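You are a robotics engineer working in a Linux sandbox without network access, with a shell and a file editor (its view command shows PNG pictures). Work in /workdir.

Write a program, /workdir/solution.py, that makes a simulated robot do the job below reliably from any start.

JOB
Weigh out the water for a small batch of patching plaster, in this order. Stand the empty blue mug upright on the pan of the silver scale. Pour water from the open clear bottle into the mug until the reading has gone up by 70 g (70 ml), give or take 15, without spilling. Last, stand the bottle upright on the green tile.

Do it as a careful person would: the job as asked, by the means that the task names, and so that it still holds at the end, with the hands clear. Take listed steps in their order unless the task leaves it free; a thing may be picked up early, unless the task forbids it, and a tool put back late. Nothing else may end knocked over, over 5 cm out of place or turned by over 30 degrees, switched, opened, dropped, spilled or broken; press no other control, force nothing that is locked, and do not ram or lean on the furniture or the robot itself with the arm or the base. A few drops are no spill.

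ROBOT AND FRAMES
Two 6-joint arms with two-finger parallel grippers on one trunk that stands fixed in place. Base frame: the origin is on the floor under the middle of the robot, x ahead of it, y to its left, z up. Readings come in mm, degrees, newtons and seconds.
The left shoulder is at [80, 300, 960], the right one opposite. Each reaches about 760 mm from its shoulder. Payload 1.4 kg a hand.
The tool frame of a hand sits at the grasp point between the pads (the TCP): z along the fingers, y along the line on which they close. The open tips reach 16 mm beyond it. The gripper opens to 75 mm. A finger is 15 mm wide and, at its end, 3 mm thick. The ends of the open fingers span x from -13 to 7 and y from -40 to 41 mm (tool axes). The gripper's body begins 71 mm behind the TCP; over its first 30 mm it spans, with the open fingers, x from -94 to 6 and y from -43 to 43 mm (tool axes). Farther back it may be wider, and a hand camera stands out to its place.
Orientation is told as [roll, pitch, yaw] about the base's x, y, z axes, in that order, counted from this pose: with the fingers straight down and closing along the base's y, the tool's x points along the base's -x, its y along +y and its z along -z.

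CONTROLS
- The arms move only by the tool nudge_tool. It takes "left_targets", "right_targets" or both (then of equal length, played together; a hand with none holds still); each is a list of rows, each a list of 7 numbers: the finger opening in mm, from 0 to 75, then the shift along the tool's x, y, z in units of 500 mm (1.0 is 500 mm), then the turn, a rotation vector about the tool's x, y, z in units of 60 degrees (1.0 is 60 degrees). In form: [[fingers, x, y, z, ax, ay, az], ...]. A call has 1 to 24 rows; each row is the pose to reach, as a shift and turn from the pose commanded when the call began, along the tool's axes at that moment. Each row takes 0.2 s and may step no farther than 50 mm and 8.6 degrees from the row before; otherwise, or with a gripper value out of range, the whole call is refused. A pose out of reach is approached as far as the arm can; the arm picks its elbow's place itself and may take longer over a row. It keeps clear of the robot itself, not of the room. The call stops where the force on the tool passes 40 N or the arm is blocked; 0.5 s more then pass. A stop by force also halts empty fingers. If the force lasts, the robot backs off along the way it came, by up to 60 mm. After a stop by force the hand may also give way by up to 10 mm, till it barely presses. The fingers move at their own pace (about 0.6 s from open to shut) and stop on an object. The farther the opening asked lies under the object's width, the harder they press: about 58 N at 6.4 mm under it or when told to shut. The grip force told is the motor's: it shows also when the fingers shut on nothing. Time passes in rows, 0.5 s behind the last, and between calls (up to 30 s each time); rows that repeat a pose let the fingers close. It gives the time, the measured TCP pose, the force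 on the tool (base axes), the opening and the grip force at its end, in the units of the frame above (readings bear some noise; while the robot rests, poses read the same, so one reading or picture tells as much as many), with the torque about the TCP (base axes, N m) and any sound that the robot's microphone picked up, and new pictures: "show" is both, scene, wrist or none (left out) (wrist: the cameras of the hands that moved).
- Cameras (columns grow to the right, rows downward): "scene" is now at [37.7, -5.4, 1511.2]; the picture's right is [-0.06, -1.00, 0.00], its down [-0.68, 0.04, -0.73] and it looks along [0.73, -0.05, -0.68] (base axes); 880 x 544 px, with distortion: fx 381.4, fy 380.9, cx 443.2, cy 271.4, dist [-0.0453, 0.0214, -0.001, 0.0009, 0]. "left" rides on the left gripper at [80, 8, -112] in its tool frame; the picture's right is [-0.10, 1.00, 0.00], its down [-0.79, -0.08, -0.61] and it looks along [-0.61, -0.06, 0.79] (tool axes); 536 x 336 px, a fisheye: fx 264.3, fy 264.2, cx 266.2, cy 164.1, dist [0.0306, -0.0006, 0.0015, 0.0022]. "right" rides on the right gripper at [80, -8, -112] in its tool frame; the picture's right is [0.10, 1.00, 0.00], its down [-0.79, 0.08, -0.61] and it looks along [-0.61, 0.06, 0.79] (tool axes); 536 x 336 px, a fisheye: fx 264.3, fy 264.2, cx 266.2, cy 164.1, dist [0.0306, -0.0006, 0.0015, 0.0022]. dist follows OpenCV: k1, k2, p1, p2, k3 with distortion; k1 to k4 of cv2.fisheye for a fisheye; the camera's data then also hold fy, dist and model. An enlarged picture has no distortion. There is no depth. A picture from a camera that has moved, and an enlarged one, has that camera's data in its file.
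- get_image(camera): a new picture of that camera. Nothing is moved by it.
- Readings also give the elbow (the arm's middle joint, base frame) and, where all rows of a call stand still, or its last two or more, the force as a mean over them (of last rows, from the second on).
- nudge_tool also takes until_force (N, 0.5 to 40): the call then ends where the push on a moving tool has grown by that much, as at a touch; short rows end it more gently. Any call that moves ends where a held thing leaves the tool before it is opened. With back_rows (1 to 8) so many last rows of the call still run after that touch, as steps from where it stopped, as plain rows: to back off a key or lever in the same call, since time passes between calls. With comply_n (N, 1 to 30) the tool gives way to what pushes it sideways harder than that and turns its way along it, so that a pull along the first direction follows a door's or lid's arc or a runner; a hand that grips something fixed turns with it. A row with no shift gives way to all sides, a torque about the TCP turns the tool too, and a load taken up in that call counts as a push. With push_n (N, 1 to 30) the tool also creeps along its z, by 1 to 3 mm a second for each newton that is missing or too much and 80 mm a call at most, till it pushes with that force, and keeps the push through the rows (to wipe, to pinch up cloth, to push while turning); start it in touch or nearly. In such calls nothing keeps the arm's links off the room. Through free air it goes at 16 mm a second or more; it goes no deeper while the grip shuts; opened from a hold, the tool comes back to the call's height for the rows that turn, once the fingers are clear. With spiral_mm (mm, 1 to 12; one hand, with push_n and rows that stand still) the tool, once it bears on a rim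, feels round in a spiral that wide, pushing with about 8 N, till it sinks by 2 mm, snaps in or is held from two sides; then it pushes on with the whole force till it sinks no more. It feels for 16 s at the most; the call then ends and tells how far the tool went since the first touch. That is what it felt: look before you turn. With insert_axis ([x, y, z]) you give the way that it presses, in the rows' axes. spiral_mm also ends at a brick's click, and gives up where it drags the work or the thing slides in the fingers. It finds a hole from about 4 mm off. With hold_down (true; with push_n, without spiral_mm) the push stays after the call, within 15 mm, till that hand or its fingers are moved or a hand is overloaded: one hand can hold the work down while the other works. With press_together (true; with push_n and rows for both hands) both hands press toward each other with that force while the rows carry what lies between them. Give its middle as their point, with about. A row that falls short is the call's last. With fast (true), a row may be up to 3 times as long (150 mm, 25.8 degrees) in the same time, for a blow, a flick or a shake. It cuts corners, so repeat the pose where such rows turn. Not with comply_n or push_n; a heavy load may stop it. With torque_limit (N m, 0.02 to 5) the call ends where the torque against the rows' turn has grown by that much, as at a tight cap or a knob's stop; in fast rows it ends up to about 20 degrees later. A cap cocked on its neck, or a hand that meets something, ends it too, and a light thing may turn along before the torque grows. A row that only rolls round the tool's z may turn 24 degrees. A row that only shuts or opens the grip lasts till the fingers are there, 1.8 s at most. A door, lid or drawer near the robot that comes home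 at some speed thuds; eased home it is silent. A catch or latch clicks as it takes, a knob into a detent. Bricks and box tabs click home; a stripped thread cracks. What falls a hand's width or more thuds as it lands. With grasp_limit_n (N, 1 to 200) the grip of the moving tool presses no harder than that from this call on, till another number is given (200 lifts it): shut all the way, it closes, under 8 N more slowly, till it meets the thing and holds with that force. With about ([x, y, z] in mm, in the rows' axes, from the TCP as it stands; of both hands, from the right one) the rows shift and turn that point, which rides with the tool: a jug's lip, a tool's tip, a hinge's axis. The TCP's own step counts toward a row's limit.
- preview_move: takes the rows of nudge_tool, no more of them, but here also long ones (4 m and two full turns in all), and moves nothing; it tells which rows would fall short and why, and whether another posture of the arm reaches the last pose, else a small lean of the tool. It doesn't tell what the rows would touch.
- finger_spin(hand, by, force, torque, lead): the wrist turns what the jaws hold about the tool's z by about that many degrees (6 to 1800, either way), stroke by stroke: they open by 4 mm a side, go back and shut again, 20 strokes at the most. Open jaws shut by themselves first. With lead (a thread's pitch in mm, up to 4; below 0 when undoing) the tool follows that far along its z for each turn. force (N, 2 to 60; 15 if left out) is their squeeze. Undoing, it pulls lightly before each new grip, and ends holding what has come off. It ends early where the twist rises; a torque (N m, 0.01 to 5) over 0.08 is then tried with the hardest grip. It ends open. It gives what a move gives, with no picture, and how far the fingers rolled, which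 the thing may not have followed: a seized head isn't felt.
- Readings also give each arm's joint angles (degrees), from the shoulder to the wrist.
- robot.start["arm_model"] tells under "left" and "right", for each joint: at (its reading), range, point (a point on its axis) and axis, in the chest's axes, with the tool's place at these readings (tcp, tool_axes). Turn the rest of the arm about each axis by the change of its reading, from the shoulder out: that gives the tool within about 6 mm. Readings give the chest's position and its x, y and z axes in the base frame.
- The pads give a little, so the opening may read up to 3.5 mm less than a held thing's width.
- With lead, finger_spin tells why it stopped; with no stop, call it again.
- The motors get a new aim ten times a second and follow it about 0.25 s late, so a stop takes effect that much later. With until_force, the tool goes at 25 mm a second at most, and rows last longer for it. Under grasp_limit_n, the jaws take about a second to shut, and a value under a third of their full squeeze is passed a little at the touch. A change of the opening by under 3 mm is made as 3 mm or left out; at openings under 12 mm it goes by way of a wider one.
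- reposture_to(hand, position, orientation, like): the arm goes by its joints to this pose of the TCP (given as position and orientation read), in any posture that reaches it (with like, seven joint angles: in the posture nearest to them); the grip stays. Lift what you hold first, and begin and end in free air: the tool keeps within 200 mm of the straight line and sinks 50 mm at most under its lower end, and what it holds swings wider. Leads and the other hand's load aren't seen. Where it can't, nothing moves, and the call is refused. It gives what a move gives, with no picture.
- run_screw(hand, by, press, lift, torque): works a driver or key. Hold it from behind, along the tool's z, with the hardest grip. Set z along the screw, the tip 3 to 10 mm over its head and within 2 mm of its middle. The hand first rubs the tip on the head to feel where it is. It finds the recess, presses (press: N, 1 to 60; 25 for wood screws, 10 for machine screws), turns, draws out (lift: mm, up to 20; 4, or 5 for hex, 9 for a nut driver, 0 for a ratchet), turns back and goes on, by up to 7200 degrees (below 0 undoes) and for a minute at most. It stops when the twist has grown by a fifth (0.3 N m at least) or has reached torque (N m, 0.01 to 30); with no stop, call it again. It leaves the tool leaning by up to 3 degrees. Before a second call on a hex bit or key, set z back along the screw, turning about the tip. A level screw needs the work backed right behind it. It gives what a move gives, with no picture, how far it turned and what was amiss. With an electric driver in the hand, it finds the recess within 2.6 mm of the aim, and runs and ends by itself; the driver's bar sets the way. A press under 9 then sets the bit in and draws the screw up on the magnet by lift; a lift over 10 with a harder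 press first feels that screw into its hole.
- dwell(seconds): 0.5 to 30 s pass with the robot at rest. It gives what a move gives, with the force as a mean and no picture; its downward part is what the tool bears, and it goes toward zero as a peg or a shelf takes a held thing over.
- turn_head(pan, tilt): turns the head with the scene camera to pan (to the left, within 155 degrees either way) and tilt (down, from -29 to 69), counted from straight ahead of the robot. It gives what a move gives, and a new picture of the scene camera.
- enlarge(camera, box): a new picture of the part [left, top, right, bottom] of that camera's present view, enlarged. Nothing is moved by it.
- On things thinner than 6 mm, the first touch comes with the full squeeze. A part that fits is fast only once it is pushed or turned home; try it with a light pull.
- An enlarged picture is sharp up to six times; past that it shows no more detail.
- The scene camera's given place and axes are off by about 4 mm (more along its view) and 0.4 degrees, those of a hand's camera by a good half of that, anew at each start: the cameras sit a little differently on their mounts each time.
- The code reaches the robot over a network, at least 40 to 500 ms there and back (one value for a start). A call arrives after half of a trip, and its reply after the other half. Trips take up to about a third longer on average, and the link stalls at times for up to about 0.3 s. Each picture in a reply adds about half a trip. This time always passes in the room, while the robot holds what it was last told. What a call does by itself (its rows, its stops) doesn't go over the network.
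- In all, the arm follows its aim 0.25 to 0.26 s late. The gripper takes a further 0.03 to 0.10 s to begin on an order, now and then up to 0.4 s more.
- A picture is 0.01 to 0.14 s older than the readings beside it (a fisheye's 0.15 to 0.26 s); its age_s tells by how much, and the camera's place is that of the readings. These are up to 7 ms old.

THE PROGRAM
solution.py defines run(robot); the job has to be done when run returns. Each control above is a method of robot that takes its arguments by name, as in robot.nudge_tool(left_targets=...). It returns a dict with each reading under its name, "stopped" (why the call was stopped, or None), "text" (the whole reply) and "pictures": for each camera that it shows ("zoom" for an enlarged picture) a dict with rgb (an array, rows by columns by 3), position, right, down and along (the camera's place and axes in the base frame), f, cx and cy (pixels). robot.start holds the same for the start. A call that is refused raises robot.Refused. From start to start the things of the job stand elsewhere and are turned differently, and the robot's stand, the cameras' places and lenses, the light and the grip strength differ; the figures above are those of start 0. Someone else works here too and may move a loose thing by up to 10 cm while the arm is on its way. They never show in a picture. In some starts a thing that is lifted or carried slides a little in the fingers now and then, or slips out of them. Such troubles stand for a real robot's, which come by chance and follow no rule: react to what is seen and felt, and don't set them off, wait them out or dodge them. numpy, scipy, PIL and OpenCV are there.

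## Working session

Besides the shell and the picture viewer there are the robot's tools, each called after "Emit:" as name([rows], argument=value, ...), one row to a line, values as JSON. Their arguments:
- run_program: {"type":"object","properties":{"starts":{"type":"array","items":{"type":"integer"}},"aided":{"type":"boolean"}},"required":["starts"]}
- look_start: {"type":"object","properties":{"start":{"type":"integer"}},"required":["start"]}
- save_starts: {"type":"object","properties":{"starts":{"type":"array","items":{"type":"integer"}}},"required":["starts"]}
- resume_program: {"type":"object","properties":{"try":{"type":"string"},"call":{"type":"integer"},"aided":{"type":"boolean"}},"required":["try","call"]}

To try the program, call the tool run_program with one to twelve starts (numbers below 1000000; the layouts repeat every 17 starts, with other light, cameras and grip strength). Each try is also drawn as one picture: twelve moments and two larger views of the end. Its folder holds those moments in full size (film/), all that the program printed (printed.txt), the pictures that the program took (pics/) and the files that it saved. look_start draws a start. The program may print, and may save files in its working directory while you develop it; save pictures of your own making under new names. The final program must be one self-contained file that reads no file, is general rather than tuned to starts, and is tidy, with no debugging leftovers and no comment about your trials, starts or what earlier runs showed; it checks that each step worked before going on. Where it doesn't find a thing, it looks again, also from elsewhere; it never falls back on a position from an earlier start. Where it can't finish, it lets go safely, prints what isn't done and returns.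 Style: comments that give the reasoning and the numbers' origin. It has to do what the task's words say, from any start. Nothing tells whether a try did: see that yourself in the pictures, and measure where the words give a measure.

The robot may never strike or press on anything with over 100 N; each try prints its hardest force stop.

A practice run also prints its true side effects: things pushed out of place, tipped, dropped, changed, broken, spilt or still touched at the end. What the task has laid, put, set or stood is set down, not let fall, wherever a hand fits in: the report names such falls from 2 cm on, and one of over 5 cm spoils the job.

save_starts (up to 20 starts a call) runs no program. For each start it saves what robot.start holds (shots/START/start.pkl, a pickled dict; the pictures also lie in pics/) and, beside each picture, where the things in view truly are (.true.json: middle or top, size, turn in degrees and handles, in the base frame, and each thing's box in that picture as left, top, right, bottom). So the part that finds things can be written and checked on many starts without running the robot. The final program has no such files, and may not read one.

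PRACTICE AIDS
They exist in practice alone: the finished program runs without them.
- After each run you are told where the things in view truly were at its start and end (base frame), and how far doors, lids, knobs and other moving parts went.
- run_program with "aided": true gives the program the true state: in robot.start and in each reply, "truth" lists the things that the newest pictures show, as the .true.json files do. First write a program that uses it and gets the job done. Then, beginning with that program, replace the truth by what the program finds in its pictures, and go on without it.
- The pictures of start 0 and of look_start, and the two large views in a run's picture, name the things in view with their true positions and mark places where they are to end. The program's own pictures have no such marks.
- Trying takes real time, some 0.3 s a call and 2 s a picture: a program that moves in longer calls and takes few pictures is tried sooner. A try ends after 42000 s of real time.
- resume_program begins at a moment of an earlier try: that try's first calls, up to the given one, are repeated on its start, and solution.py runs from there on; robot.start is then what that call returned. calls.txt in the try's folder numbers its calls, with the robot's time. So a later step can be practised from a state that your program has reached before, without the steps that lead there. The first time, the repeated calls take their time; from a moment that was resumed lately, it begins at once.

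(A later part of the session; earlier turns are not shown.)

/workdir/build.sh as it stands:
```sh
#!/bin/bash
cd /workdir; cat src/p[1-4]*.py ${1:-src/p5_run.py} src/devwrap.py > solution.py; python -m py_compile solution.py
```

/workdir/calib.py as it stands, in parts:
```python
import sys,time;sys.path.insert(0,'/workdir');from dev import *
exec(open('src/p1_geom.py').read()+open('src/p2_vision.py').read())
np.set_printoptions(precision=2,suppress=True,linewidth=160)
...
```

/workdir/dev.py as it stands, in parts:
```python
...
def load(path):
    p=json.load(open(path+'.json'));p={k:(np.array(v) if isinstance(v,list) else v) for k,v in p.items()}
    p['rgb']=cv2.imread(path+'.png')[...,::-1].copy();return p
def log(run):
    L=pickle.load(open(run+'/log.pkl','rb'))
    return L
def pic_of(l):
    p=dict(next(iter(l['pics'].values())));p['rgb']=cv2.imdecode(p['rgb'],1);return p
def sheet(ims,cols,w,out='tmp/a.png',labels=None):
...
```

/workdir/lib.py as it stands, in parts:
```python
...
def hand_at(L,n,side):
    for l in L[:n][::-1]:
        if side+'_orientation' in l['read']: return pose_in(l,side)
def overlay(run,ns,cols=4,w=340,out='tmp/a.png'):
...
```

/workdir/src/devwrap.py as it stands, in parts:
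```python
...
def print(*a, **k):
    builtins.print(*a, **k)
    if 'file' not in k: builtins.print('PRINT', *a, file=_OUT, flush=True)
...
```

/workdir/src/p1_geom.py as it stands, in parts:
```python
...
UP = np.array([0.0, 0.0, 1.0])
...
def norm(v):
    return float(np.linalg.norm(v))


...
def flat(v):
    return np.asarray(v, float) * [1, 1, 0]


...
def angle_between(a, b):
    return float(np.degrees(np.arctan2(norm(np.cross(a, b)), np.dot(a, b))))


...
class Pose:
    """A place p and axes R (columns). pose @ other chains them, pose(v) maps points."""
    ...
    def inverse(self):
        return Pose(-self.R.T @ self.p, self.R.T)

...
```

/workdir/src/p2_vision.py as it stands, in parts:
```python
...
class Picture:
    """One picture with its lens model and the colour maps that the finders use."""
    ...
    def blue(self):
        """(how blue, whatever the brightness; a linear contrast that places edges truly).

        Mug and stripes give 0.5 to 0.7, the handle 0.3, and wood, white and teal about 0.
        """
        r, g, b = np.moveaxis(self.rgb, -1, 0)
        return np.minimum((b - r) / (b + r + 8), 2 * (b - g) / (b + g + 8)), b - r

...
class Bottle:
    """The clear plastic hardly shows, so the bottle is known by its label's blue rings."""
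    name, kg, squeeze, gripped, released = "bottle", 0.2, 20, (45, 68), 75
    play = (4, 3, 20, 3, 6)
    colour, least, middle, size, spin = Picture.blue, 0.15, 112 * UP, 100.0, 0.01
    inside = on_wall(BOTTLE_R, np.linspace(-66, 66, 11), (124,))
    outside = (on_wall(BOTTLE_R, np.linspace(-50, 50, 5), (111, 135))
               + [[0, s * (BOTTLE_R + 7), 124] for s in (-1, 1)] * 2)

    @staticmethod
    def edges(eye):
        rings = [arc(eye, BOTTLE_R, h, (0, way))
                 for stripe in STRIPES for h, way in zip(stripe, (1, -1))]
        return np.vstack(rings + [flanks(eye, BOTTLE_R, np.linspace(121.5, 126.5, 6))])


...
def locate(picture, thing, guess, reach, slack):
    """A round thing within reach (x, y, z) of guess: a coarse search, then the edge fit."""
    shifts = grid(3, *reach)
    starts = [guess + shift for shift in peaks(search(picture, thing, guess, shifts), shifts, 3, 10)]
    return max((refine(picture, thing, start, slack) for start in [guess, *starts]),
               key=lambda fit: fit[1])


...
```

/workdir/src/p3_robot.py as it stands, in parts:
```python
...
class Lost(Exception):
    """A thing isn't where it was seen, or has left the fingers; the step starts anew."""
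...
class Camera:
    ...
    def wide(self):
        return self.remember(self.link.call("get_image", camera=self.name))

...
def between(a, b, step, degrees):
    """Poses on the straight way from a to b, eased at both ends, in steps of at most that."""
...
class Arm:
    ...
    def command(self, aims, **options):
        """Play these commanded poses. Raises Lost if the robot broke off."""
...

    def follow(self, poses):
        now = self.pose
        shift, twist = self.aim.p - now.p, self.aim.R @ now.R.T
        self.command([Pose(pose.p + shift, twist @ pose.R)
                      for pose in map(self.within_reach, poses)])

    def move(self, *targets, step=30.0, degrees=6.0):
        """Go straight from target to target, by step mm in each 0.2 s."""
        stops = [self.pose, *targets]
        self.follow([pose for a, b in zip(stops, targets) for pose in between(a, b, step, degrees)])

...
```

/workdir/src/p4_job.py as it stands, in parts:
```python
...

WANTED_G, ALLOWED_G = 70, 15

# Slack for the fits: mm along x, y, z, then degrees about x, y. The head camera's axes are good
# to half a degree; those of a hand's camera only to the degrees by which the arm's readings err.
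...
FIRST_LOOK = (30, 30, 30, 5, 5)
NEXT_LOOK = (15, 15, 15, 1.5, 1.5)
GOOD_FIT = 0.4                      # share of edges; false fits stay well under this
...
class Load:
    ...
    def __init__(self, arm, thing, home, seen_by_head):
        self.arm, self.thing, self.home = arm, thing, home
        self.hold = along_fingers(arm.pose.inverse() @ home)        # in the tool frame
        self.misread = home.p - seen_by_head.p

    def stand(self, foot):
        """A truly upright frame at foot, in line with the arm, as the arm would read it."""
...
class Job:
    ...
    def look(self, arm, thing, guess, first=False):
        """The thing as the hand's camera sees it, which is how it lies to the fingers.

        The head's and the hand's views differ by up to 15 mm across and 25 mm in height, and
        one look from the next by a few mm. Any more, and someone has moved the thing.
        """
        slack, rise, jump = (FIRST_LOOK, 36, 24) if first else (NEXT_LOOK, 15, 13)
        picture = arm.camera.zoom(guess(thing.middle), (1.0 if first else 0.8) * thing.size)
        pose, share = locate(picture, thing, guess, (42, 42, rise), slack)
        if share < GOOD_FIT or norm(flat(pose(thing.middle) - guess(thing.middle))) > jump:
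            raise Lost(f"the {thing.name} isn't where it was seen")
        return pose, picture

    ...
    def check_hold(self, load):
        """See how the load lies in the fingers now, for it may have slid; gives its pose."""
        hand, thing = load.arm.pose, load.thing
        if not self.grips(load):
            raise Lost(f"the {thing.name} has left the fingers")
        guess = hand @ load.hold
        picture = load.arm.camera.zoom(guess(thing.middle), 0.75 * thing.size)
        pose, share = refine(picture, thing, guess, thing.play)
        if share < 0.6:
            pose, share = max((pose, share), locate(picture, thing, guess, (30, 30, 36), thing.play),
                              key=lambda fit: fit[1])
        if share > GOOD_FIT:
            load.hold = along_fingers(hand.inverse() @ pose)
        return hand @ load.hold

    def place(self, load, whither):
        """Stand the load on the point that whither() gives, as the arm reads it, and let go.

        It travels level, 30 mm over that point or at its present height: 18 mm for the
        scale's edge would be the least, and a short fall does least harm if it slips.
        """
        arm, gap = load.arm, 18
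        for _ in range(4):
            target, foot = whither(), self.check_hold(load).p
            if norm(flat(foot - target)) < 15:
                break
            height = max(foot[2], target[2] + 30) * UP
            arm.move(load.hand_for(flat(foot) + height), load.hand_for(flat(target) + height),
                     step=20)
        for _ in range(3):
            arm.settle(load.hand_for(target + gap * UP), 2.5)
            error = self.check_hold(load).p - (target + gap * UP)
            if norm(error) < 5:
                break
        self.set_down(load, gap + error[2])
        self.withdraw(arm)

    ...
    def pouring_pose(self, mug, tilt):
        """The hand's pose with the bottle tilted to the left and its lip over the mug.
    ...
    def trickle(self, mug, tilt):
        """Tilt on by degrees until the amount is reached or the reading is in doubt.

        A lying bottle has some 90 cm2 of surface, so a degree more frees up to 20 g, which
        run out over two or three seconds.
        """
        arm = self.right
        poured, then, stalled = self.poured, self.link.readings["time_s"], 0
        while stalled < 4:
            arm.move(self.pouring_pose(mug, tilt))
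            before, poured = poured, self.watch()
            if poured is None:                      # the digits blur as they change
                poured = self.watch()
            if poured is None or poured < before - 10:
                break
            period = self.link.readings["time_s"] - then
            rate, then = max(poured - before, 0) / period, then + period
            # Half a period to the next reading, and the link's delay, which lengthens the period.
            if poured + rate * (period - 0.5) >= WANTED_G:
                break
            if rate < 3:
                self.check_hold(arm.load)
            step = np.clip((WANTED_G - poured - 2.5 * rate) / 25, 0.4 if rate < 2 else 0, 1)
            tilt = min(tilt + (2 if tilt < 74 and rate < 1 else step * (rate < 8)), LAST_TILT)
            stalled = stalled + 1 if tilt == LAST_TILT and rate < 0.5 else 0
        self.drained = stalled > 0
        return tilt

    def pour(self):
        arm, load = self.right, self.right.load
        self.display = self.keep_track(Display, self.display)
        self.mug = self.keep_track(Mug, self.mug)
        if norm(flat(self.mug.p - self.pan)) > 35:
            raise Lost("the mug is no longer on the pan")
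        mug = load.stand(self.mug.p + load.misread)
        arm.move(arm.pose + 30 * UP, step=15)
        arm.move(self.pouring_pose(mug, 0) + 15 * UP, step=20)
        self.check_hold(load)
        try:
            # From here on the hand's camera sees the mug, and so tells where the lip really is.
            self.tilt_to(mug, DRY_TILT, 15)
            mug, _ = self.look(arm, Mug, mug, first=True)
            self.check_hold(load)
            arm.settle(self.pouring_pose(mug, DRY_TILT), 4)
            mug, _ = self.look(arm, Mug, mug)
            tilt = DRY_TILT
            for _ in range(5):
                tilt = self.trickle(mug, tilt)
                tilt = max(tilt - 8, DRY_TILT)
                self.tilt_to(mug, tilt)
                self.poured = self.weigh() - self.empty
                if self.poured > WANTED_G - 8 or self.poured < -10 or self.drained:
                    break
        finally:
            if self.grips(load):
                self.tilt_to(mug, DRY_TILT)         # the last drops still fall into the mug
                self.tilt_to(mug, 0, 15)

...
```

```bash
cd /workdir && cp -r src tmp/src_backup_$(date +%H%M) && python - <<'EOF'
import re
p='src/p3_robot.py'; s=open(p).read()
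s=s.replace('''    def follow(self, poses):
        now = self.pose
        shift, twist = self.aim.p - now.p, self.aim.R @ now.R.T
        self.command([Pose(pose.p + shift, twist @ pose.R)
                      for pose in map(self.within_reach, poses)])
''','''    def follow(self, poses):
        """Go through the poses, 0.2 s each; longer where a row's 50 mm or 8.6 degrees won't do."""
        now = self.pose
        shift, twist = self.aim.p - now.p, self.aim.R @ now.R.T
        aims = [Pose(pose.p + shift, twist @ pose.R) for pose in map(self.within_reach, poses)]
        self.command([row for a, b in zip([self.aim, *aims], aims) for row in between(a, b, 48, 8.3)])
''')
open(p,'w').write(s)
p='src/p4_job.py'; s=open(p).read()
s=s.replace('''        self.misread = home.p - seen_by_head.p

''','''        self.taken = self.hold
        self.misread = home.p - seen_by_head.p

    @property
    def slipped(self):
        """More than the pads' give and the fits' scatter explain (some 5 mm and 4 degrees)."""
        middle = self.thing.middle
        return (norm(self.hold(middle) - self.taken(middle)) > 14
                or angle_between(self.hold.axis, self.taken.axis) > 10)

''')
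s=s.replace('''        slack, rise, jump = (FIRST_LOOK, 36, 24) if first else (NEXT_LOOK, 15, 13)
''','''        slack, rise, jump = (FIRST_LOOK, 36, 24) if first else (NEXT_LOOK, 15, 13)
        enough = GOOD_FIT if first else 0.7 * GOOD_FIT      # close up, the hand shades the thing
''')
s=s.replace("if share < GOOD_FIT or norm(flat(pose(thing.middle)","if share < enough or norm(flat(pose(thing.middle)")
s=s.replace('''        if share < 0.6:
            pose, share = max((pose, share), locate(picture, thing, guess, (30, 30, 36), thing.play),
                              key=lambda fit: fit[1])
''','''        if share < 0.6:
            # Things slide downward, the bottle as far as to its neck.
            slid = locate(load.arm.camera.wide(), thing, guess - 36 * UP, (30, 30, 60), thing.play)
            pose, share = max((pose, share), slid, key=lambda fit: fit[1])
''')
s=s.replace('''    def place(self, load, whither):''','''    def insist_on_hold(self, load):
        self.check_hold(load)
        if load.slipped:
            raise Lost(f"the {load.thing.name} has slid in the fingers")

    def place(self, load, whither):''')
s=s.replace('''            if poured + rate * (period - 0.5) >= WANTED_G:
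                break
            if rate < 3:
                self.check_hold(arm.load)
''','''            if poured + rate * (period - 0.5) >= WANTED_G + STREAM_G:
                break
            if rate < 3:
                self.insist_on_hold(arm.load)
''')
s=s.replace('''WANTED_G, ALLOWED_G = 70, 15
''','''WANTED_G, ALLOWED_G = 70, 15
STREAM_G = 2                        # what the falling stream's push adds to the reading
''')
s=s.replace('''        arm.move(arm.pose + 30 * UP, step=15)
        arm.move(self.pouring_pose(mug, 0) + 15 * UP, step=20)
        self.check_hold(load)
''','''        arm.move(arm.pose + 30 * UP, step=15)
        self.insist_on_hold(load)
        arm.move(self.pouring_pose(mug, 0) + 15 * UP, step=20)
        self.insist_on_hold(load)
''')
s=s.replace('''            mug, _ = self.look(arm, Mug, mug, first=True)
            self.check_hold(load)
''','''            mug, _ = self.look(arm, Mug, mug, first=True)
            self.insist_on_hold(load)
''')
open(p,'w').write(s)
p='src/p2_vision.py'; s=open(p).read()
s=s.replace('"bottle", 0.2, 20, (45, 68), 75','"bottle", 0.2, 20, (15, 68), 75')
open(p,'w').write(s)
EOF
./build.sh && python - <<'EOF'
# how much the hold varies without a slip
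import sys; sys.path.insert(0,'/workdir')
from lib import *
import glob
for run in sorted(glob.glob('/workdir/runs/00[78]_*')):
    L=log(run); taken=None; worst=[0,0]; qs=[]
    for l in L:
        for f in l.get('fits',[]):
            if f[0]=='Bottle' and 'approach' in l['tag']: last=Pose(f[1],f[2])
            if f[0]=='DentedBottle' and f[3]>0.4:
                h=hand_at(L,l['n'],'right').inverse()@Pose(f[1],f[2]); qs.append(f[3])
                d=norm(h(Bottle.middle)-taken(Bottle.middle)); a=angle_between(h.axis,taken.axis)
                if d>9 or a>6: print('   ',l['n'],l['tag'],'%.1f %.1f'%(d,a))
                else: worst=[max(worst[0],d),max(worst[1],a)]
        if l['tag'].endswith('pick_bottle/lift/fingers'): taken=hand_at(L,l['n'],'right').inverse()@last
    print(run[-10:],np.array(worst),'q',min(qs),np.median(qs))
EOF
```

```text
007_start0 [5.  1.5] q 0.5357142857142857 0.7678571428571429
007_start2 [2.2 1.5] q 0.5267857142857143 0.6875
007_start6 [5.2 3.6] q 0.5 0.7276785714285714
    70 next_step/pour/check_hold/zoom 35.7 14.4
    71 stand_by/place/check_hold/zoom 35.6 14.7
    73 stand_by/place/check_hold/zoom 35.6 14.9
    77 stand_by/place/check_hold/zoom 35.7 15.0
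    229 next_step/place_bottle/place/check_hold/zoom 11.5 7.7
    232 next_step/place_bottle/place/check_hold/zoom 11.9 7.7
    235 next_step/place_bottle/place/check_hold/zoom 11.8 7.7
008_start1 [6.7 5.3] q 0.6160714285714286 0.7767857142857143
    94 next_step/pick_bottle/lift/check_hold/zoom 11.5 6.2
008_start3 [5.2 2.8] q 0.5982142857142857 0.7321428571428571
008_start4 [4.3 1.2] q 0.6160714285714286 0.75
008_start5 [3.9 2.2] q 0.6875 0.8035714285714286
008_start7 [8.9 5.4] q 0.5892857142857143 0.6875
```

Emit:
run_program(starts=[8,9,10,11,12,13,14,15,16], aided=true)

```text
start 8: the program ran to its end; ended at 165 s after 219 calls; force stops 0; side effects: none; picture: runs/009_start8/film.png
truly, at the start (base frame, mm): mug middle [443.0, 170.0, 942.0], turned -141.0 degrees; tint scale pan top [544.0, 0.0, 913.0], turned -90.0 degrees; water bottle middle [576.0, -259.0, 991.0], turned 174.0 degrees; wall tile middle [418.0, -147.0, 899.0], turned -176.0 degrees; small mixing paddle middle [503.0, -450.0, 908.0], turned -90.0 degrees; water bottle cap middle [506.0, -300.0, 901.0], turned -90.0 degrees; tint scale middle [526.0, 0.0, 904.0], turned -90.0 degrees; tint scale tare button middle [440.0, -55.0, 914.0], slid to -0.0 (shut 0.0, open 2.0); filled drywall patch middle [700.0, 270.0, 901.0], turned -86.0 degrees; cordless drill direction switch middle [634.0, -627.0, 927.0], slid to 0.0 (shut 0.0, open 14.0); proud brass screw middle [670.0, -380.0, 948.0], slid to 0.0 (shut 0.0, open 21.0)
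truly, at the end (base frame, mm): mug middle [535.0, -12.0, 960.0], turned -157.0 degrees; tint scale pan top [544.0, 0.0, 913.0], turned -90.0 degrees; water bottle middle [418.0, -146.0, 999.0], turned -168.0 degrees; wall tile middle [418.0, -147.0, 899.0], turned -176.0 degrees; small mixing paddle middle [503.0, -450.0, 908.0], turned -90.0 degrees; water bottle cap middle [506.0, -300.0, 901.0], turned -90.0 degrees; cordless drill direction switch middle [634.0, -627.0, 927.0], slid to 0.0 (shut 0.0, open 14.0)
truly, parts that move: tint scale tare button slides from 0 (shut) to 2 (open) mm: -0 at the start, -0 to -0 on the way, -0 at the end; cordless drill direction switch slides from 0 (shut) to 14 (open) mm: 0 at the start, 0 to 0 on the way, 0 at the end; proud brass screw slides from 0 (shut) to 21 (open) mm: 0 at the start, 0 to 0 on the way, 0 at the end; middle worktop cabinet drawer slides from 0 (shut) to 439 (open) mm: 0 at the start, 0 to 0 on the way, 0 at the end; proud black screw slides from 0 (shut) to 21 (open) mm: 0 at the start, 0 to 0 on the way, 0 at the end; sunk screw slides from 0 (shut) to 21 (open) mm: 18.9 at the start, 18.9 to 18.9 on the way, 18.9 at the end; right worktop cabinet top drawer slides from 0 (shut) to 439 (open) mm: 0 at the start, 0 to 0 on the way, 0 at the end; heat gun switch slides from 0 (shut) to 14 (open) mm: 0 at the start, 0 to 0 on the way, 0 at the end
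Done: 70 g of water.

start 9: the program ran to its end; ended at 213 s after 280 calls; force stops 0; side effects: none; picture: runs/009_start9/film.png
truly, at the start (base frame, mm): mug middle [545.0, 260.0, 942.0], turned -173.0 degrees; tint scale pan top [638.0, 112.0, 913.0], turned -90.0 degrees; water bottle middle [724.0, -185.0, 991.0], turned 88.0 degrees; wall tile middle [529.0, -53.0, 899.0], turned 170.0 degrees; small mixing paddle middle [597.0, -338.0, 908.0], turned -90.0 degrees; water bottle cap middle [600.0, -188.0, 901.0], turned -90.0 degrees; tint scale tare button middle [534.0, 57.0, 914.0], slid to -0.0 (shut 0.0, open 2.0); tint scale middle [620.0, 112.0, 904.0], turned -90.0 degrees; right worktop cabinet top drawer middle [744.0, -520.0, 774.0], slid to 0.0 (shut 0.0, open 439.0); proud brass screw middle [820.0, -330.0, 948.0], slid to 0.0 (shut 0.0, open 21.0); proud black screw middle [820.0, -260.0, 948.0], slid to 0.0 (shut 0.0, open 21.0)
truly, at the end (base frame, mm): mug middle [629.0, 109.0, 960.0], turned -177.0 degrees; tint scale pan top [638.0, 112.0, 913.0], turned -90.0 degrees; water bottle middle [523.0, -56.0, 999.0], turned 99.0 degrees; wall tile middle [529.0, -53.0, 899.0], turned 170.0 degrees; small mixing paddle middle [597.0, -338.0, 908.0], turned -90.0 degrees
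truly, parts that move: tint scale tare button slides from 0 (shut) to 2 (open) mm: -0 at the start, -0 to -0 on the way, -0 at the end; right worktop cabinet top drawer slides from 0 (shut) to 439 (open) mm: 0 at the start, 0 to 0 on the way, 0 at the end; proud brass screw slides from 0 (shut) to 21 (open) mm: 0 at the start, 0 to 0 on the way, 0 at the end; proud black screw slides from 0 (shut) to 21 (open) mm: 0 at the start, 0 to 0 on the way, 0 at the end; middle worktop cabinet drawer slides from 0 (shut) to 439 (open) mm: 0 at the start, 0 to 0 on the way, 0 at the end; moisture meter switch slides from 0 (shut) to 14 (open) mm: 0 at the start, 0 to 0 on the way, 0 at the end; cordless drill direction switch slides from 0 (shut) to 14 (open) mm: 0 at the start, 0 to 0 on the way, 0 at the end; sunk screw slides from 0 (shut) to 21 (open) mm: 18.9 at the start, 18.9 to 18.9 on the way, 18.9 at the end
Looking afresh, because the bottle has slid in the fingers.
Done: 70 g of water.

start 10: the program ran to its end; ended at 184 s after 234 calls; force stops 0; side effects: none; picture: runs/009_start10/film.png
truly, at the start (base frame, mm): mug middle [564.0, 266.0, 942.0], turned -83.0 degrees; tint scale pan top [538.0, 0.0, 913.0], turned -90.0 degrees; water bottle middle [504.0, -151.0, 991.0], turned -141.0 degrees; wall tile middle [401.0, -257.0, 899.0], turned 87.0 degrees; water bottle cap middle [500.0, -300.0, 901.0], turned -90.0 degrees; small mixing paddle middle [497.0, -450.0, 908.0], turned -90.0 degrees; tint scale tare button middle [434.0, -55.0, 914.0], slid to -0.0 (shut 0.0, open 2.0); tint scale middle [520.0, 0.0, 904.0], turned -90.0 degrees; proud black screw middle [720.0, -360.0, 948.0], slid to 0.0 (shut 0.0, open 21.0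); proud brass screw middle [720.0, -430.0, 948.0], slid to 0.0 (shut 0.0, open 21.0)
truly, at the end (base frame, mm): mug middle [538.0, -12.0, 960.0], turned -111.0 degrees; tint scale pan top [538.0, 0.0, 913.0], turned -90.0 degrees; water bottle middle [405.0, -258.0, 999.0], turned -153.0 degrees; wall tile middle [401.0, -257.0, 899.0], turned 87.0 degrees; small mixing paddle middle [497.0, -450.0, 908.0], turned -90.0 degrees; water bottle cap middle [500.0, -300.0, 901.0], turned -90.0 degrees
truly, parts that move: tint scale tare button slides from 0 (shut) to 2 (open) mm: -0 at the start, -0 to -0 on the way, -0 at the end; proud black screw slides from 0 (shut) to 21 (open) mm: 0 at the start, 0 to 0 on the way, 0 at the end; proud brass screw slides from 0 (shut) to 21 (open) mm: 0 at the start, 0 to 0 on the way, 0 at the end; middle worktop cabinet drawer slides from 0 (shut) to 439 (open) mm: 0 at the start, 0 to 0 on the way, 0 at the end; left worktop cabinet top drawer slides from 0 (shut) to 439 (open) mm: 0 at the start, 0 to 0 on the way, 0 at the end; moisture meter switch slides from 0 (shut) to 14 (open) mm: 0 at the start, 0 to 0 on the way, 0 at the end
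Done: 69 g of water.

start 11: the program ran to its end; ended at 263 s after 179 calls; force stops 0; side effects: none; picture: runs/009_start11/film.png
truly, at the start (base frame, mm): mug middle [577.0, 213.0, 942.0], turned -21.0 degrees; tint scale pan top [667.0, 50.0, 913.0], turned -90.0 degrees; water bottle middle [718.0, -226.0, 991.0], turned 132.0 degrees; wall tile middle [513.0, -147.0, 899.0], turned 90.0 degrees; water bottle cap middle [629.0, -250.0, 901.0], turned -90.0 degrees; small mixing paddle middle [626.0, -400.0, 908.0], turned -90.0 degrees; tint scale tare button middle [563.0, -5.0, 914.0], slid to -0.0 (shut 0.0, open 2.0); tint scale middle [649.0, 50.0, 904.0], turned -90.0 degrees; right worktop cabinet top drawer middle [744.0, -520.0, 774.0], slid to 0.0 (shut 0.0, open 439.0); proud brass screw middle [820.0, -330.0, 948.0], slid to 0.0 (shut 0.0, open 21.0); proud black screw middle [820.0, -260.0, 948.0], slid to 0.0 (shut 0.0, open 21.0); middle worktop cabinet drawer middle [744.0, 85.0, 774.0], slid to 0.0 (shut 0.0, open 439.0)
truly, at the end (base frame, mm): mug middle [685.0, 29.0, 960.0], turned -46.0 degrees; tint scale pan top [667.0, 50.0, 913.0], turned -90.0 degrees; water bottle middle [718.0, -226.0, 991.0], turned 132.0 degrees; wall tile middle [513.0, -147.0, 899.0], turned 90.0 degrees; small mixing paddle middle [626.0, -400.0, 908.0], turned -90.0 degrees
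truly, parts that move: tint scale tare button slides from 0 (shut) to 2 (open) mm: -0 at the start, -0 to -0 on the way, -0 at the end; right worktop cabinet top drawer slides from 0 (shut) to 439 (open) mm: 0 at the start, 0 to 0 on the way, 0 at the end; proud brass screw slides from 0 (shut) to 21 (open) mm: 0 at the start, 0 to 0 on the way, 0 at the end; proud black screw slides from 0 (shut) to 21 (open) mm: 0 at the start, 0 to 0 on the way, 0 at the end; middle worktop cabinet drawer slides from 0 (shut) to 439 (open) mm: 0 at the start, 0 to 0 on the way, 0 at the end; moisture meter switch slides from 0 (shut) to 14 (open) mm: 0 at the start, 0 to 0 on the way, 0 at the end; sunk screw slides from 0 (shut) to 21 (open) mm: 18.9 at the start, 18.9 to 18.9 on the way, 18.9 at the end; cordless drill direction switch slides from 0 (shut) to 14 (open) mm: 0 at the start, 0 to 0 on the way, 0 at the end
Looking afresh, because the bottle isn't where it was seen.
Looking afresh, because the bottle isn't where it was seen.
Looking afresh, because the bottle isn't where it was seen.
Looking afresh, because the bottle isn't where it was seen.
Looking afresh, because the bottle isn't where it was seen.
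Looking afresh, because the bottle isn't where it was seen.
Looking afresh, because the bottle isn't where it was seen.
Looking afresh, because the bottle isn't where it was seen.
Looking afresh, because the bottle isn't where it was seen.
Looking afresh, because the bottle isn't where it was seen.
Looking afresh, because the bottle isn't where it was seen.
Not done: the water isn't weighed out.

start 12: the program ran to its end; ended at 167 s after 232 calls; force stops 0; side effects: none; picture: runs/009_start12/film.png
truly, at the start (base frame, mm): mug middle [491.0, 394.0, 942.0], turned 137.0 degrees; tint scale pan top [538.0, 102.0, 913.0], turned -90.0 degrees; water bottle middle [563.0, -40.0, 991.0], turned 162.0 degrees; wall tile middle [432.0, -169.0, 899.0], turned -90.0 degrees; small mixing paddle middle [497.0, -348.0, 908.0], turned -90.0 degrees; water bottle cap middle [500.0, -198.0, 901.0], turned -90.0 degrees; tint scale tare button middle [434.0, 47.0, 914.0], slid to -0.0 (shut 0.0, open 2.0); left worktop cabinet top drawer middle [643.0, 700.0, 773.0], slid to 0.0 (shut 0.0, open 439.0); right worktop cabinet top drawer middle [644.0, -520.0, 774.0], slid to 0.0 (shut 0.0, open 439.0); proud brass screw middle [720.0, -330.0, 948.0], slid to 0.0 (shut 0.0, open 21.0); proud black screw middle [720.0, -260.0, 948.0], slid to 0.0 (shut 0.0, open 21.0)
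truly, at the end (base frame, mm): mug middle [546.0, 122.0, 960.0], turned 103.0 degrees; tint scale pan top [538.0, 102.0, 913.0], turned -90.0 degrees; water bottle middle [430.0, -168.0, 999.0], turned 155.0 degrees; wall tile middle [432.0, -169.0, 899.0], turned -90.0 degrees; small mixing paddle middle [497.0, -348.0, 908.0], turned -90.0 degrees; water bottle cap middle [500.0, -198.0, 901.0], turned -90.0 degrees
truly, parts that move: tint scale tare button slides from 0 (shut) to 2 (open) mm: -0 at the start, -0 to -0 on the way, -0 at the end; left worktop cabinet top drawer slides from 0 (shut) to 439 (open) mm: 0 at the start, 0 to 0 on the way, 0 at the end; right worktop cabinet top drawer slides from 0 (shut) to 439 (open) mm: 0 at the start, 0 to 0 on the way, 0 at the end; proud brass screw slides from 0 (shut) to 21 (open) mm: 0 at the start, 0 to 0 on the way, 0 at the end; proud black screw slides from 0 (shut) to 21 (open) mm: 0 at the start, 0 to 0 on the way, 0 at the end; middle worktop cabinet drawer slides from 0 (shut) to 439 (open) mm: 0 at the start, 0 to 0 on the way, 0 at the end; moisture meter switch slides from 0 (shut) to 14 (open) mm: 0 at the start, 0 to 0 on the way, 0 at the end
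Done: 71 g of water.

start 13: the program ran to its end; ended at 232 s after 234 calls; force stops 0; side effects: none; picture: runs/009_start13/film.png
truly, at the start (base frame, mm): mug middle [567.0, 166.0, 942.0], turned 100.0 degrees; tint scale pan top [590.0, 0.0, 913.0], turned -90.0 degrees; water bottle middle [604.0, -210.0, 991.0], turned -14.0 degrees; wall tile middle [458.0, -199.0, 899.0], turned -19.0 degrees; water bottle cap middle [552.0, -300.0, 901.0], turned -90.0 degrees; small mixing paddle middle [549.0, -450.0, 908.0], turned -90.0 degrees; tint scale tare button middle [486.0, -55.0, 914.0], slid to -0.0 (shut 0.0, open 2.0); tint scale middle [572.0, 0.0, 904.0], turned -90.0 degrees; proud black screw middle [720.0, -310.0, 948.0], slid to 0.0 (shut 0.0, open 21.0); proud brass screw middle [720.0, -380.0, 948.0], slid to 0.0 (shut 0.0, open 21.0); sunk screw middle [720.0, -450.0, 929.0], slid to 18.9 (shut 0.0, open 21.0); middle worktop cabinet drawer middle [644.0, 35.0, 774.0], slid to 0.0 (shut 0.0, open 439.0); right worktop cabinet top drawer middle [644.0, -570.0, 774.0], slid to 0.0 (shut 0.0, open 439.0); filled drywall patch middle [750.0, 270.0, 901.0], turned -86.0 degrees
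truly, at the end (base frame, mm): mug middle [599.0, 11.0, 960.0], turned 73.0 degrees; tint scale pan top [590.0, 0.0, 913.0], turned -90.0 degrees; water bottle middle [458.0, -196.0, 999.0], turned -8.0 degrees; wall tile middle [458.0, -199.0, 899.0], turned -20.0 degrees; small mixing paddle middle [549.0, -450.0, 908.0], turned -90.0 degrees; water bottle cap middle [552.0, -300.0, 901.0], turned -90.0 degrees
truly, parts that move: tint scale tare button slides from 0 (shut) to 2 (open) mm: -0 at the start, -0 to -0 on the way, -0 at the end; proud black screw slides from 0 (shut) to 21 (open) mm: 0 at the start, 0 to 0 on the way, 0 at the end; proud brass screw slides from 0 (shut) to 21 (open) mm: 0 at the start, 0 to 0 on the way, 0 at the end; sunk screw slides from 0 (shut) to 21 (open) mm: 18.9 at the start, 18.9 to 18.9 on the way, 18.9 at the end; middle worktop cabinet drawer slides from 0 (shut) to 439 (open) mm: 0 at the start, 0 to 0 on the way, 0 at the end; right worktop cabinet top drawer slides from 0 (shut) to 439 (open) mm: 0 at the start, 0 to 0 on the way, 0 at the end
Done: 70 g of water.

start 14: the program ran to its end; ended at 272 s after 229 calls; force stops 0; side effects: none; picture: runs/009_start14/film.png
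truly, at the start (base frame, mm): mug middle [476.0, 274.0, 942.0], turned -104.0 degrees; tint scale pan top [488.0, 6.0, 913.0], turned -90.0 degrees; water bottle middle [496.0, -135.0, 991.0], turned -99.0 degrees; wall tile middle [348.0, -215.0, 899.0], turned 102.0 degrees; small mixing paddle middle [447.0, -444.0, 908.0], turned -90.0 degrees; water bottle cap middle [450.0, -294.0, 901.0], turned -90.0 degrees; tint scale middle [470.0, 6.0, 904.0], turned -90.0 degrees; tint scale tare button middle [384.0, -49.0, 914.0], slid to -0.0 (shut 0.0, open 2.0); filled drywall patch middle [700.0, 320.0, 901.0], turned -86.0 degrees; cordless drill direction switch middle [634.0, -577.0, 927.0], slid to 0.0 (shut 0.0, open 14.0); middle worktop cabinet drawer middle [594.0, 85.0, 774.0], slid to 0.0 (shut 0.0, open 439.0); right worktop cabinet top drawer middle [594.0, -520.0, 774.0], slid to 0.0 (shut 0.0, open 439.0)
truly, at the end (base frame, mm): mug middle [484.0, 8.0, 960.0], turned -156.0 degrees; tint scale pan top [488.0, 6.0, 913.0], turned -90.0 degrees; water bottle middle [348.0, -216.0, 999.0], turned -102.0 degrees; wall tile middle [348.0, -215.0, 899.0], turned 102.0 degrees; small mixing paddle middle [447.0, -444.0, 908.0], turned -90.0 degrees; water bottle cap middle [450.0, -294.0, 901.0], turned -90.0 degrees; cordless drill direction switch middle [634.0, -577.0, 927.0], slid to 0.0 (shut 0.0, open 14.0)
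truly, parts that move: tint scale tare button slides from 0 (shut) to 2 (open) mm: -0 at the start, -0 to -0 on the way, -0 at the end; cordless drill direction switch slides from 0 (shut) to 14 (open) mm: 0 at the start, 0 to 0 on the way, 0 at the end; middle worktop cabinet drawer slides from 0 (shut) to 439 (open) mm: 0 at the start, 0 to 0 on the way, 0 at the end; right worktop cabinet top drawer slides from 0 (shut) to 439 (open) mm: 0 at the start, 0 to 0 on the way, 0 at the end; left worktop cabinet top drawer slides from 0 (shut) to 439 (open) mm: 0 at the start, 0 to 0 on the way, 0 at the end; moisture meter switch slides from 0 (shut) to 14 (open) mm: 0 at the start, 0 to 0 on the way, 0 at the end; proud black screw slides from 0 (shut) to 21 (open) mm: 0 at the start, 0 to 0 on the way, 0 at the end; proud brass screw slides from 0 (shut) to 21 (open) mm: 0 at the start, 0 to 0 on the way, 0 at the end
Looking afresh, because the mug isn't where it was seen.
Done: 68 g of water.

start 15: the program ran to its end; ended at 199 s after 229 calls; force stops 0; side effects: none; picture: runs/009_start15/film.png
truly, at the start (base frame, mm): mug middle [543.0, 261.0, 942.0], turned 58.0 degrees; tint scale pan top [667.0, 50.0, 913.0], turned -90.0 degrees; water bottle middle [711.0, -116.0, 991.0], turned -90.0 degrees; wall tile middle [551.0, -195.0, 899.0], turned 87.0 degrees; water bottle cap middle [629.0, -250.0, 901.0], turned -90.0 degrees; small mixing paddle middle [626.0, -400.0, 908.0], turned -90.0 degrees; tint scale tare button middle [563.0, -5.0, 914.0], slid to -0.0 (shut 0.0, open 2.0); right worktop cabinet top drawer middle [744.0, -520.0, 774.0], slid to 0.0 (shut 0.0, open 439.0); tint scale middle [649.0, 50.0, 904.0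], turned -90.0 degrees; proud brass screw middle [820.0, -330.0, 948.0], slid to 0.0 (shut 0.0, open 21.0); proud black screw middle [820.0, -260.0, 948.0], slid to 0.0 (shut 0.0, open 21.0)
truly, at the end (base frame, mm): mug middle [686.0, 57.0, 960.0], turned 33.0 degrees; tint scale pan top [667.0, 50.0, 913.0], turned -90.0 degrees; water bottle middle [546.0, -192.0, 999.0], turned -95.0 degrees; wall tile middle [551.0, -195.0, 899.0], turned 87.0 degrees; small mixing paddle middle [626.0, -400.0, 908.0], turned -90.0 degrees
truly, parts that move: tint scale tare button slides from 0 (shut) to 2 (open) mm: -0 at the start, -0 to -0 on the way, -0 at the end; right worktop cabinet top drawer slides from 0 (shut) to 439 (open) mm: 0 at the start, 0 to 0 on the way, 0 at the end; proud brass screw slides from 0 (shut) to 21 (open) mm: 0 at the start, 0 to 0 on the way, 0 at the end; proud black screw slides from 0 (shut) to 21 (open) mm: 0 at the start, 0 to 0 on the way, 0 at the end; middle worktop cabinet drawer slides from 0 (shut) to 439 (open) mm: 0 at the start, 0 to 0 on the way, 0 at the end; moisture meter switch slides from 0 (shut) to 14 (open) mm: 0 at the start, 0 to 0 on the way, 0 at the end
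Done: 69 g of water.

start 16: the program ran to its end; ended at 192 s after 228 calls; force stops 0; side effects: none; picture: runs/009_start16/film.png
truly, at the start (base frame, mm): mug middle [524.0, 227.0, 942.0], turned 90.0 degrees; tint scale pan top [593.0, 50.0, 913.0], turned -90.0 degrees; water bottle middle [572.0, -116.0, 991.0], turned 3.0 degrees; wall tile middle [420.0, -186.0, 899.0], turned 121.0 degrees; water bottle cap middle [555.0, -250.0, 901.0], turned -90.0 degrees; small mixing paddle middle [552.0, -400.0, 908.0], turned -90.0 degrees; tint scale tare button middle [489.0, -5.0, 914.0], slid to -0.0 (shut 0.0, open 2.0); tint scale middle [575.0, 50.0, 904.0], turned -90.0 degrees; middle worktop cabinet drawer middle [644.0, 85.0, 774.0], slid to 0.0 (shut 0.0, open 439.0); right worktop cabinet top drawer middle [644.0, -520.0, 774.0], slid to 0.0 (shut 0.0, open 439.0); proud brass screw middle [720.0, -330.0, 948.0], slid to 0.0 (shut 0.0, open 21.0); proud black screw middle [720.0, -260.0, 948.0], slid to 0.0 (shut 0.0, open 21.0); filled drywall patch middle [750.0, 320.0, 901.0], turned -86.0 degrees
truly, at the end (base frame, mm): mug middle [598.0, 66.0, 960.0], turned 80.0 degrees; tint scale pan top [593.0, 50.0, 913.0], turned -90.0 degrees; water bottle middle [420.0, -182.0, 999.0], turned 3.0 degrees; wall tile middle [420.0, -186.0, 899.0], turned 121.0 degrees; small mixing paddle middle [552.0, -400.0, 908.0], turned -90.0 degrees; water bottle cap middle [555.0, -250.0, 901.0], turned -90.0 degrees; cordless drill direction switch middle [684.0, -577.0, 927.0], slid to 0.0 (shut 0.0, open 14.0)
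truly, parts that move: tint scale tare button slides from 0 (shut) to 2 (open) mm: -0 at the start, -0 to -0 on the way, -0 at the end; middle worktop cabinet drawer slides from 0 (shut) to 439 (open) mm: 0 at the start, 0 to 0 on the way, 0 at the end; right worktop cabinet top drawer slides from 0 (shut) to 439 (open) mm: 0 at the start, 0 to 0 on the way, 0 at the end; proud brass screw slides from 0 (shut) to 21 (open) mm: 0 at the start, 0 to 0 on the way, 0 at the end; proud black screw slides from 0 (shut) to 21 (open) mm: 0 at the start, 0 to 0 on the way, 0 at the end; cordless drill direction switch slides from 0 (shut) to 14 (open) mm: 0 at the start, 0 to 0 on the way, 0 at the end; heat gun switch slides from 0 (shut) to 14 (open) mm: 0 at the start, 0 to 0 on the way, 0 at the end
Looking afresh, because the mug isn't where it was seen.
Done: 69 g of water.
```

```bash
cd /workdir && python summ.py runs/009_* 2>&1 | grep -v "stops \[\]" | cut -c1-260; grep -n "Bottle\|pick_bottle" runs/009_start11/dev.txt | cut -c1-220 | head -24
```

```text
== runs/009_start10 t 183.2 calls 234 ['Done: 69 g of water.']
  pour 0@90 1@91 7@92 14@93 24@94 34@94 None@94 45@94 50@94 56@94 60@95 63@95 65@95 69@95 71@95 dt 1.0
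  lip [  0.8 -16.1  48. ] range [1.  1.5 7.4]
  weigh [300, 300, 369, 369, 369, 369]
  mug-pan [6.8 5.7] bottle-tile [ -0.8  -4.  100. ]
== runs/009_start11 t 262.5 calls 179 ["Looking afresh, because the bottle isn't where it was seen.", "Looking afresh, because the bottle isn't where it was seen.", "Looking afresh, because the bottle isn't where it was seen.", "Looking afresh, because the bot
  weigh [300, 300, 300, 300, 300, 300, 300, 300, 300, 300, 300, 300, 300, 300, 300, 300, 300, 300, 300, 300, 300, 300]
  mug-pan [ 4.8 -7.3] bottle-tile [ -79. -205.   92.]
== runs/009_start12 t 166.3 calls 232 ['Done: 71 g of water.']
  pour 0@91 2@92 13@93 20@93 25@93 33@95 45@95 52@95 57@95 61@95 62@95 64@95 65@96 71@96 dt 1.0
  lip [  5.6 -13.3  48.8] range [2.  2.3 3.3]
  weigh [300, 300, 373, 371, 371, 371, 371]
  mug-pan [12.3  1.5] bottle-tile [ -1.  -2. 100.]
== runs/009_start13 t 230.3 calls 234 ['Done: 70 g of water.']
  pour 0@90 1@91 10@92 19@93 32@94 43@94 51@94 56@94 61@94 63@95 66@95 70@96 dt 2.0
  lip [  7.7 -12.1  49.2] range [1.4 3.  5. ]
  weigh [300, 300, 370, 370, 370, 370]
  mug-pan [ 3.4 -7.2] bottle-tile [ -1.    2.8 100. ]
== runs/009_start14 t 269.9 calls 229 ["Looking afresh, because the mug isn't where it was seen.", 'Done: 68 g of water.']
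  pour 0@91 9@91 17@92 29@94 41@94 53@95 62@95 67@95 69@95 71@95 dt 2.5
  lip [  4.6 -13.2  44.5] range [2.5 1.5 8.4]
  weigh [300, 300, 369, 368, 368, 368]
  mug-pan [13.4  9.7] bottle-tile [ -1.    0.2 100. ]
== runs/009_start15 t 198.2 calls 229 ['Done: 69 g of water.']
  pour 0@90 1@91 9@92 18@93 28@94 38@94 46@94 51@94 56@95 61@95 64@95 66@95 69@95 71@95 dt 1.5
  lip [  6.3 -16.5  48.9] range [1.8 2.  7.7]
  weigh [300, 300, 369, 369, 369, 369]
  mug-pan [ 3.1 -3.3] bottle-tile [  2.7   5.2 100. ]
== runs/009_start16 t 191.2 calls 228 ["Looking afresh, because the mug isn't where it was seen.", 'Done: 69 g of water.']
  pour 0@91 8@92 16@93 26@93 31@93 35@94 42@95 52@95 59@96 65@96 71@96 dt 1.6
  lip [ 14.5 -10.5  45.4] range [1.  1.7 5. ]
  weigh [300, 300, 373, 369, 369, 369, 369]
  mug-pan [ 1.7 -2.7] bottle-tile [  3.4  -2.1 100. ]
== runs/009_start8 t 164.7 calls 219 ['Done: 70 g of water.']
  pour 0@91 7@92 15@93 25@93 33@93 37@93 41@94 45@95 52@96 61@96 67@96 71@96 dt 1.0
  lip [  4.1 -12.4  46.1] range [2.3 1.3 5.4]
  weigh [300, 300, 373, 370, 370, 370, 370]
  mug-pan [ 8.5 -4.6] bottle-tile [ -0.1  -1.  100. ]
== runs/009_start9 t 212.4 calls 280 ['Looking afresh, because the bottle has slid in the fingers.', 'Done: 70 g of water.']
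  pour 0@91 5@92 13@93 20@93 27@94 36@95 46@95 53@95 58@95 62@95 63@95 65@95 67@95 71@96 dt 1.1
  lip [  6.7 -17.3  46.1] range [ 2.1  2.9 12.3]
  weigh [300, 300, 300, 300, 372, 370, 370, 370, 370]
  mug-pan [10. -2.] bottle-tile [  5.4   4.  100. ]
56:    55 find/spot/<genexpr>/inspect/zoom Bottle [ 715.2 -227.7  891.7] axis [-0.  0.] tilt 0.0 q 0.79 err [-2.8 -1.6 -3.3] truetilt 0
57:56 t 78.7 next_step/pick_bottle/move r 21 [ 570.4 -247.2 1022.9] F [-0.4 -0.7  2.8] w 75.0 0.1 q [113. -13.  90.   0.]
58:    57 pick_bottle/look/zoom Bottle [ 715.2 -227.7  891.7] axis [-0.  0.] tilt 0.0 q 0.00 err [-2.8 -1.6 -3.3] truetilt 0
70:    67 find/spot/<genexpr>/inspect/zoom Bottle [ 715.1 -227.7  891.7] axis [-0.  0.] tilt 0.0 q 0.79 err [-2.9 -1.6 -3.3] truetilt 0
71:68 t 96.4 next_step/pick_bottle/move r 21 [ 566.6 -246.1 1023.4] F [ 1.6 -0.6  2. ] w 75.0 0.0 q [113. -11.  90.   0.]
72:    69 pick_bottle/look/zoom Bottle [ 715.1 -227.7  891.7] axis [-0.  0.] tilt 0.0 q 0.00 err [-2.9 -1.6 -3.3] truetilt 0
84:    79 find/spot/<genexpr>/inspect/zoom Bottle [ 715.1 -227.7  891.7] axis [-0.  0.] tilt 0.0 q 0.79 err [-2.9 -1.6 -3.3] truetilt 0
85:80 t 114.0 next_step/pick_bottle/move r 21 [ 569.8 -248.8 1023.2] F [ 0.2 -0.2  3.2] w 75.0 0.1 q [112. -11.  90.   0.]
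86:    81 pick_bottle/look/zoom Bottle [ 715.1 -227.7  891.7] axis [-0.  0.] tilt 0.0 q 0.00 err [-2.9 -1.6 -3.3] truetilt 0
98:    91 find/spot/<genexpr>/inspect/zoom Bottle [ 714.9 -227.7  891.9] axis [-0.   0.1] tilt 0.1 q 0.79 err [-3.1 -1.6 -3.1] truetilt 0
99:92 t 131.7 next_step/pick_bottle/move r 21 [ 569.7 -249.8 1024.3] F [-0.2 -0.1  3.4] w 75.0 0.1 q [112. -11.  90.   0.]
100:    93 pick_bottle/look/zoom Bottle [ 714.9 -227.7  891.9] axis [-0.   0.1] tilt 0.1 q 0.00 err [-3.1 -1.6 -3.1] truetilt 0
112:    103 find/spot/<genexpr>/inspect/zoom Bottle [ 715.2 -227.7  891.7] axis [-0.  0.] tilt 0.0 q 0.79 err [-2.8 -1.7 -3.3] truetilt 0
113:104 t 149.3 next_step/pick_bottle/move r 21 [ 569.9 -245.3 1025.3] F [ 0.1 -0.2  3.3] w 75.0 0.1 q [112. -11.  90.   0.]
114:    105 pick_bottle/look/zoom Bottle [ 715.2 -227.7  891.7] axis [-0.  0.] tilt 0.0 q 0.00 err [-2.8 -1.7 -3.3] truetilt 0
126:    115 find/spot/<genexpr>/inspect/zoom Bottle [ 715.3 -227.8  891.6] axis [-0.  0.] tilt 0.0 q 0.79 err [-2.7 -1.7 -3.4] truetilt 0
127:116 t 167.0 next_step/pick_bottle/move r 21 [ 569.7 -246.8 1024.4] F [ 1.2 -0.5  3.1] w 75.0 0.0 q [112. -11.  91.  -0.]
128:    117 pick_bottle/look/zoom Bottle [ 715.3 -227.8  891.6] axis [-0.  0.] tilt 0.0 q 0.00 err [-2.7 -1.7 -3.4] truetilt 0
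140:    127 find/spot/<genexpr>/inspect/zoom Bottle [ 715.2 -227.7  891.7] axis [-0.  0.] tilt 0.0 q 0.79 err [-2.8 -1.7 -3.3] truetilt 0
141:128 t 184.7 next_step/pick_bottle/move r 21 [ 569.3 -248.7 1023.9] F [ 2.9 -0.3  3.7] w 75.0 0.0 q [112. -11.  90.   0.]
142:    129 pick_bottle/look/zoom Bottle [ 715.2 -227.7  891.7] axis [-0.  0.] tilt 0.0 q 0.00 err [-2.8 -1.7 -3.3] truetilt 0
154:    139 find/spot/<genexpr>/inspect/zoom Bottle [ 715.1 -227.7  891.7] axis [-0.  0.] tilt 0.0 q 0.79 err [-2.9 -1.6 -3.3] truetilt 0
155:140 t 202.3 next_step/pick_bottle/move r 21 [ 569.5 -247.9 1022.2] F [0.9 0.4 3.6] w 75.0 0.0 q [113. -12.  90.   0.]
156:    141 pick_bottle/look/zoom Bottle [ 715.1 -227.7  891.7] axis [-0.  0.] tilt 0.0 q 0.00 err [-2.9 -1.6 -3.3] truetilt 0
```

```bash
cd /workdir && rm -f tmp/a.png && python - <<'EOF'
from lib import *
L=log('runs/009_start11')
overlay(L,[55,57,69],cols=3,w=380)
p=Picture(pic_of(L[56])); rgb=p.rgb; print(rgb.shape, rgb.reshape(-1,3).mean(0))
b=p.blue()[0]; print(np.percentile(b,[50,90,95,99,99.9]))
EOF
```

```text
(536, 536, 3) [168.3 104.8  75.6]
[-0.4 -0.3 -0.3 -0.1  0.1]
```

View /workdir/tmp/a.png

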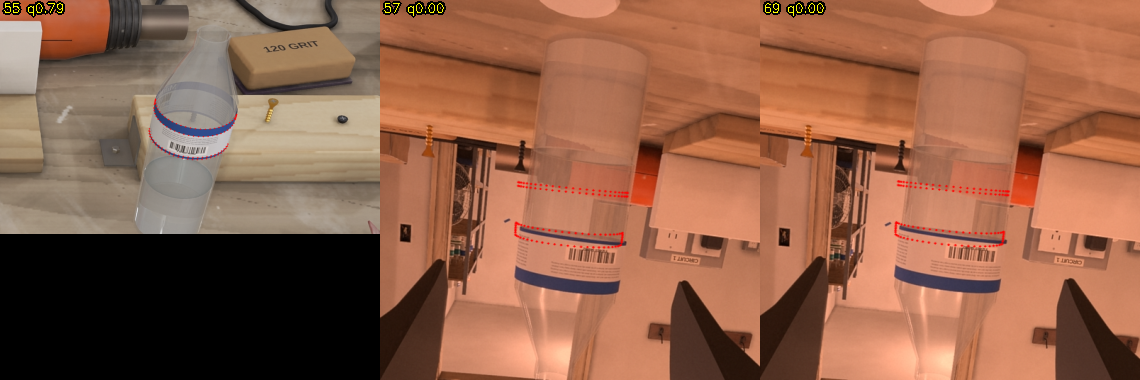

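```bash
cd /workdir && rm -f tmp/a.png && ls shots | wc -l && python - <<'EOF'
from lib import *
import pickle
ims=[];lab=[]
s=pickle.load(open('shots/11/start.pkl','rb'))
for c in ('scene','left','right'): ims.append(s['pictures'][c]['rgb']);lab.append('start '+c)
L=log('runs/009_start11')
for l in L:
    if 'left' in str(l['read'].get('text',''))[:0] : pass
k=[l for l in L if l['pics'] and ('look' in l['tag'])][:6]
for l in k[:1]+k[3:4]+[L[56]]: ims.append(pic_of(l)['rgb']);lab.append(l['n'])
sheet(ims,3,380,'tmp/a.png',lab)
EOF
```

```text
17
```

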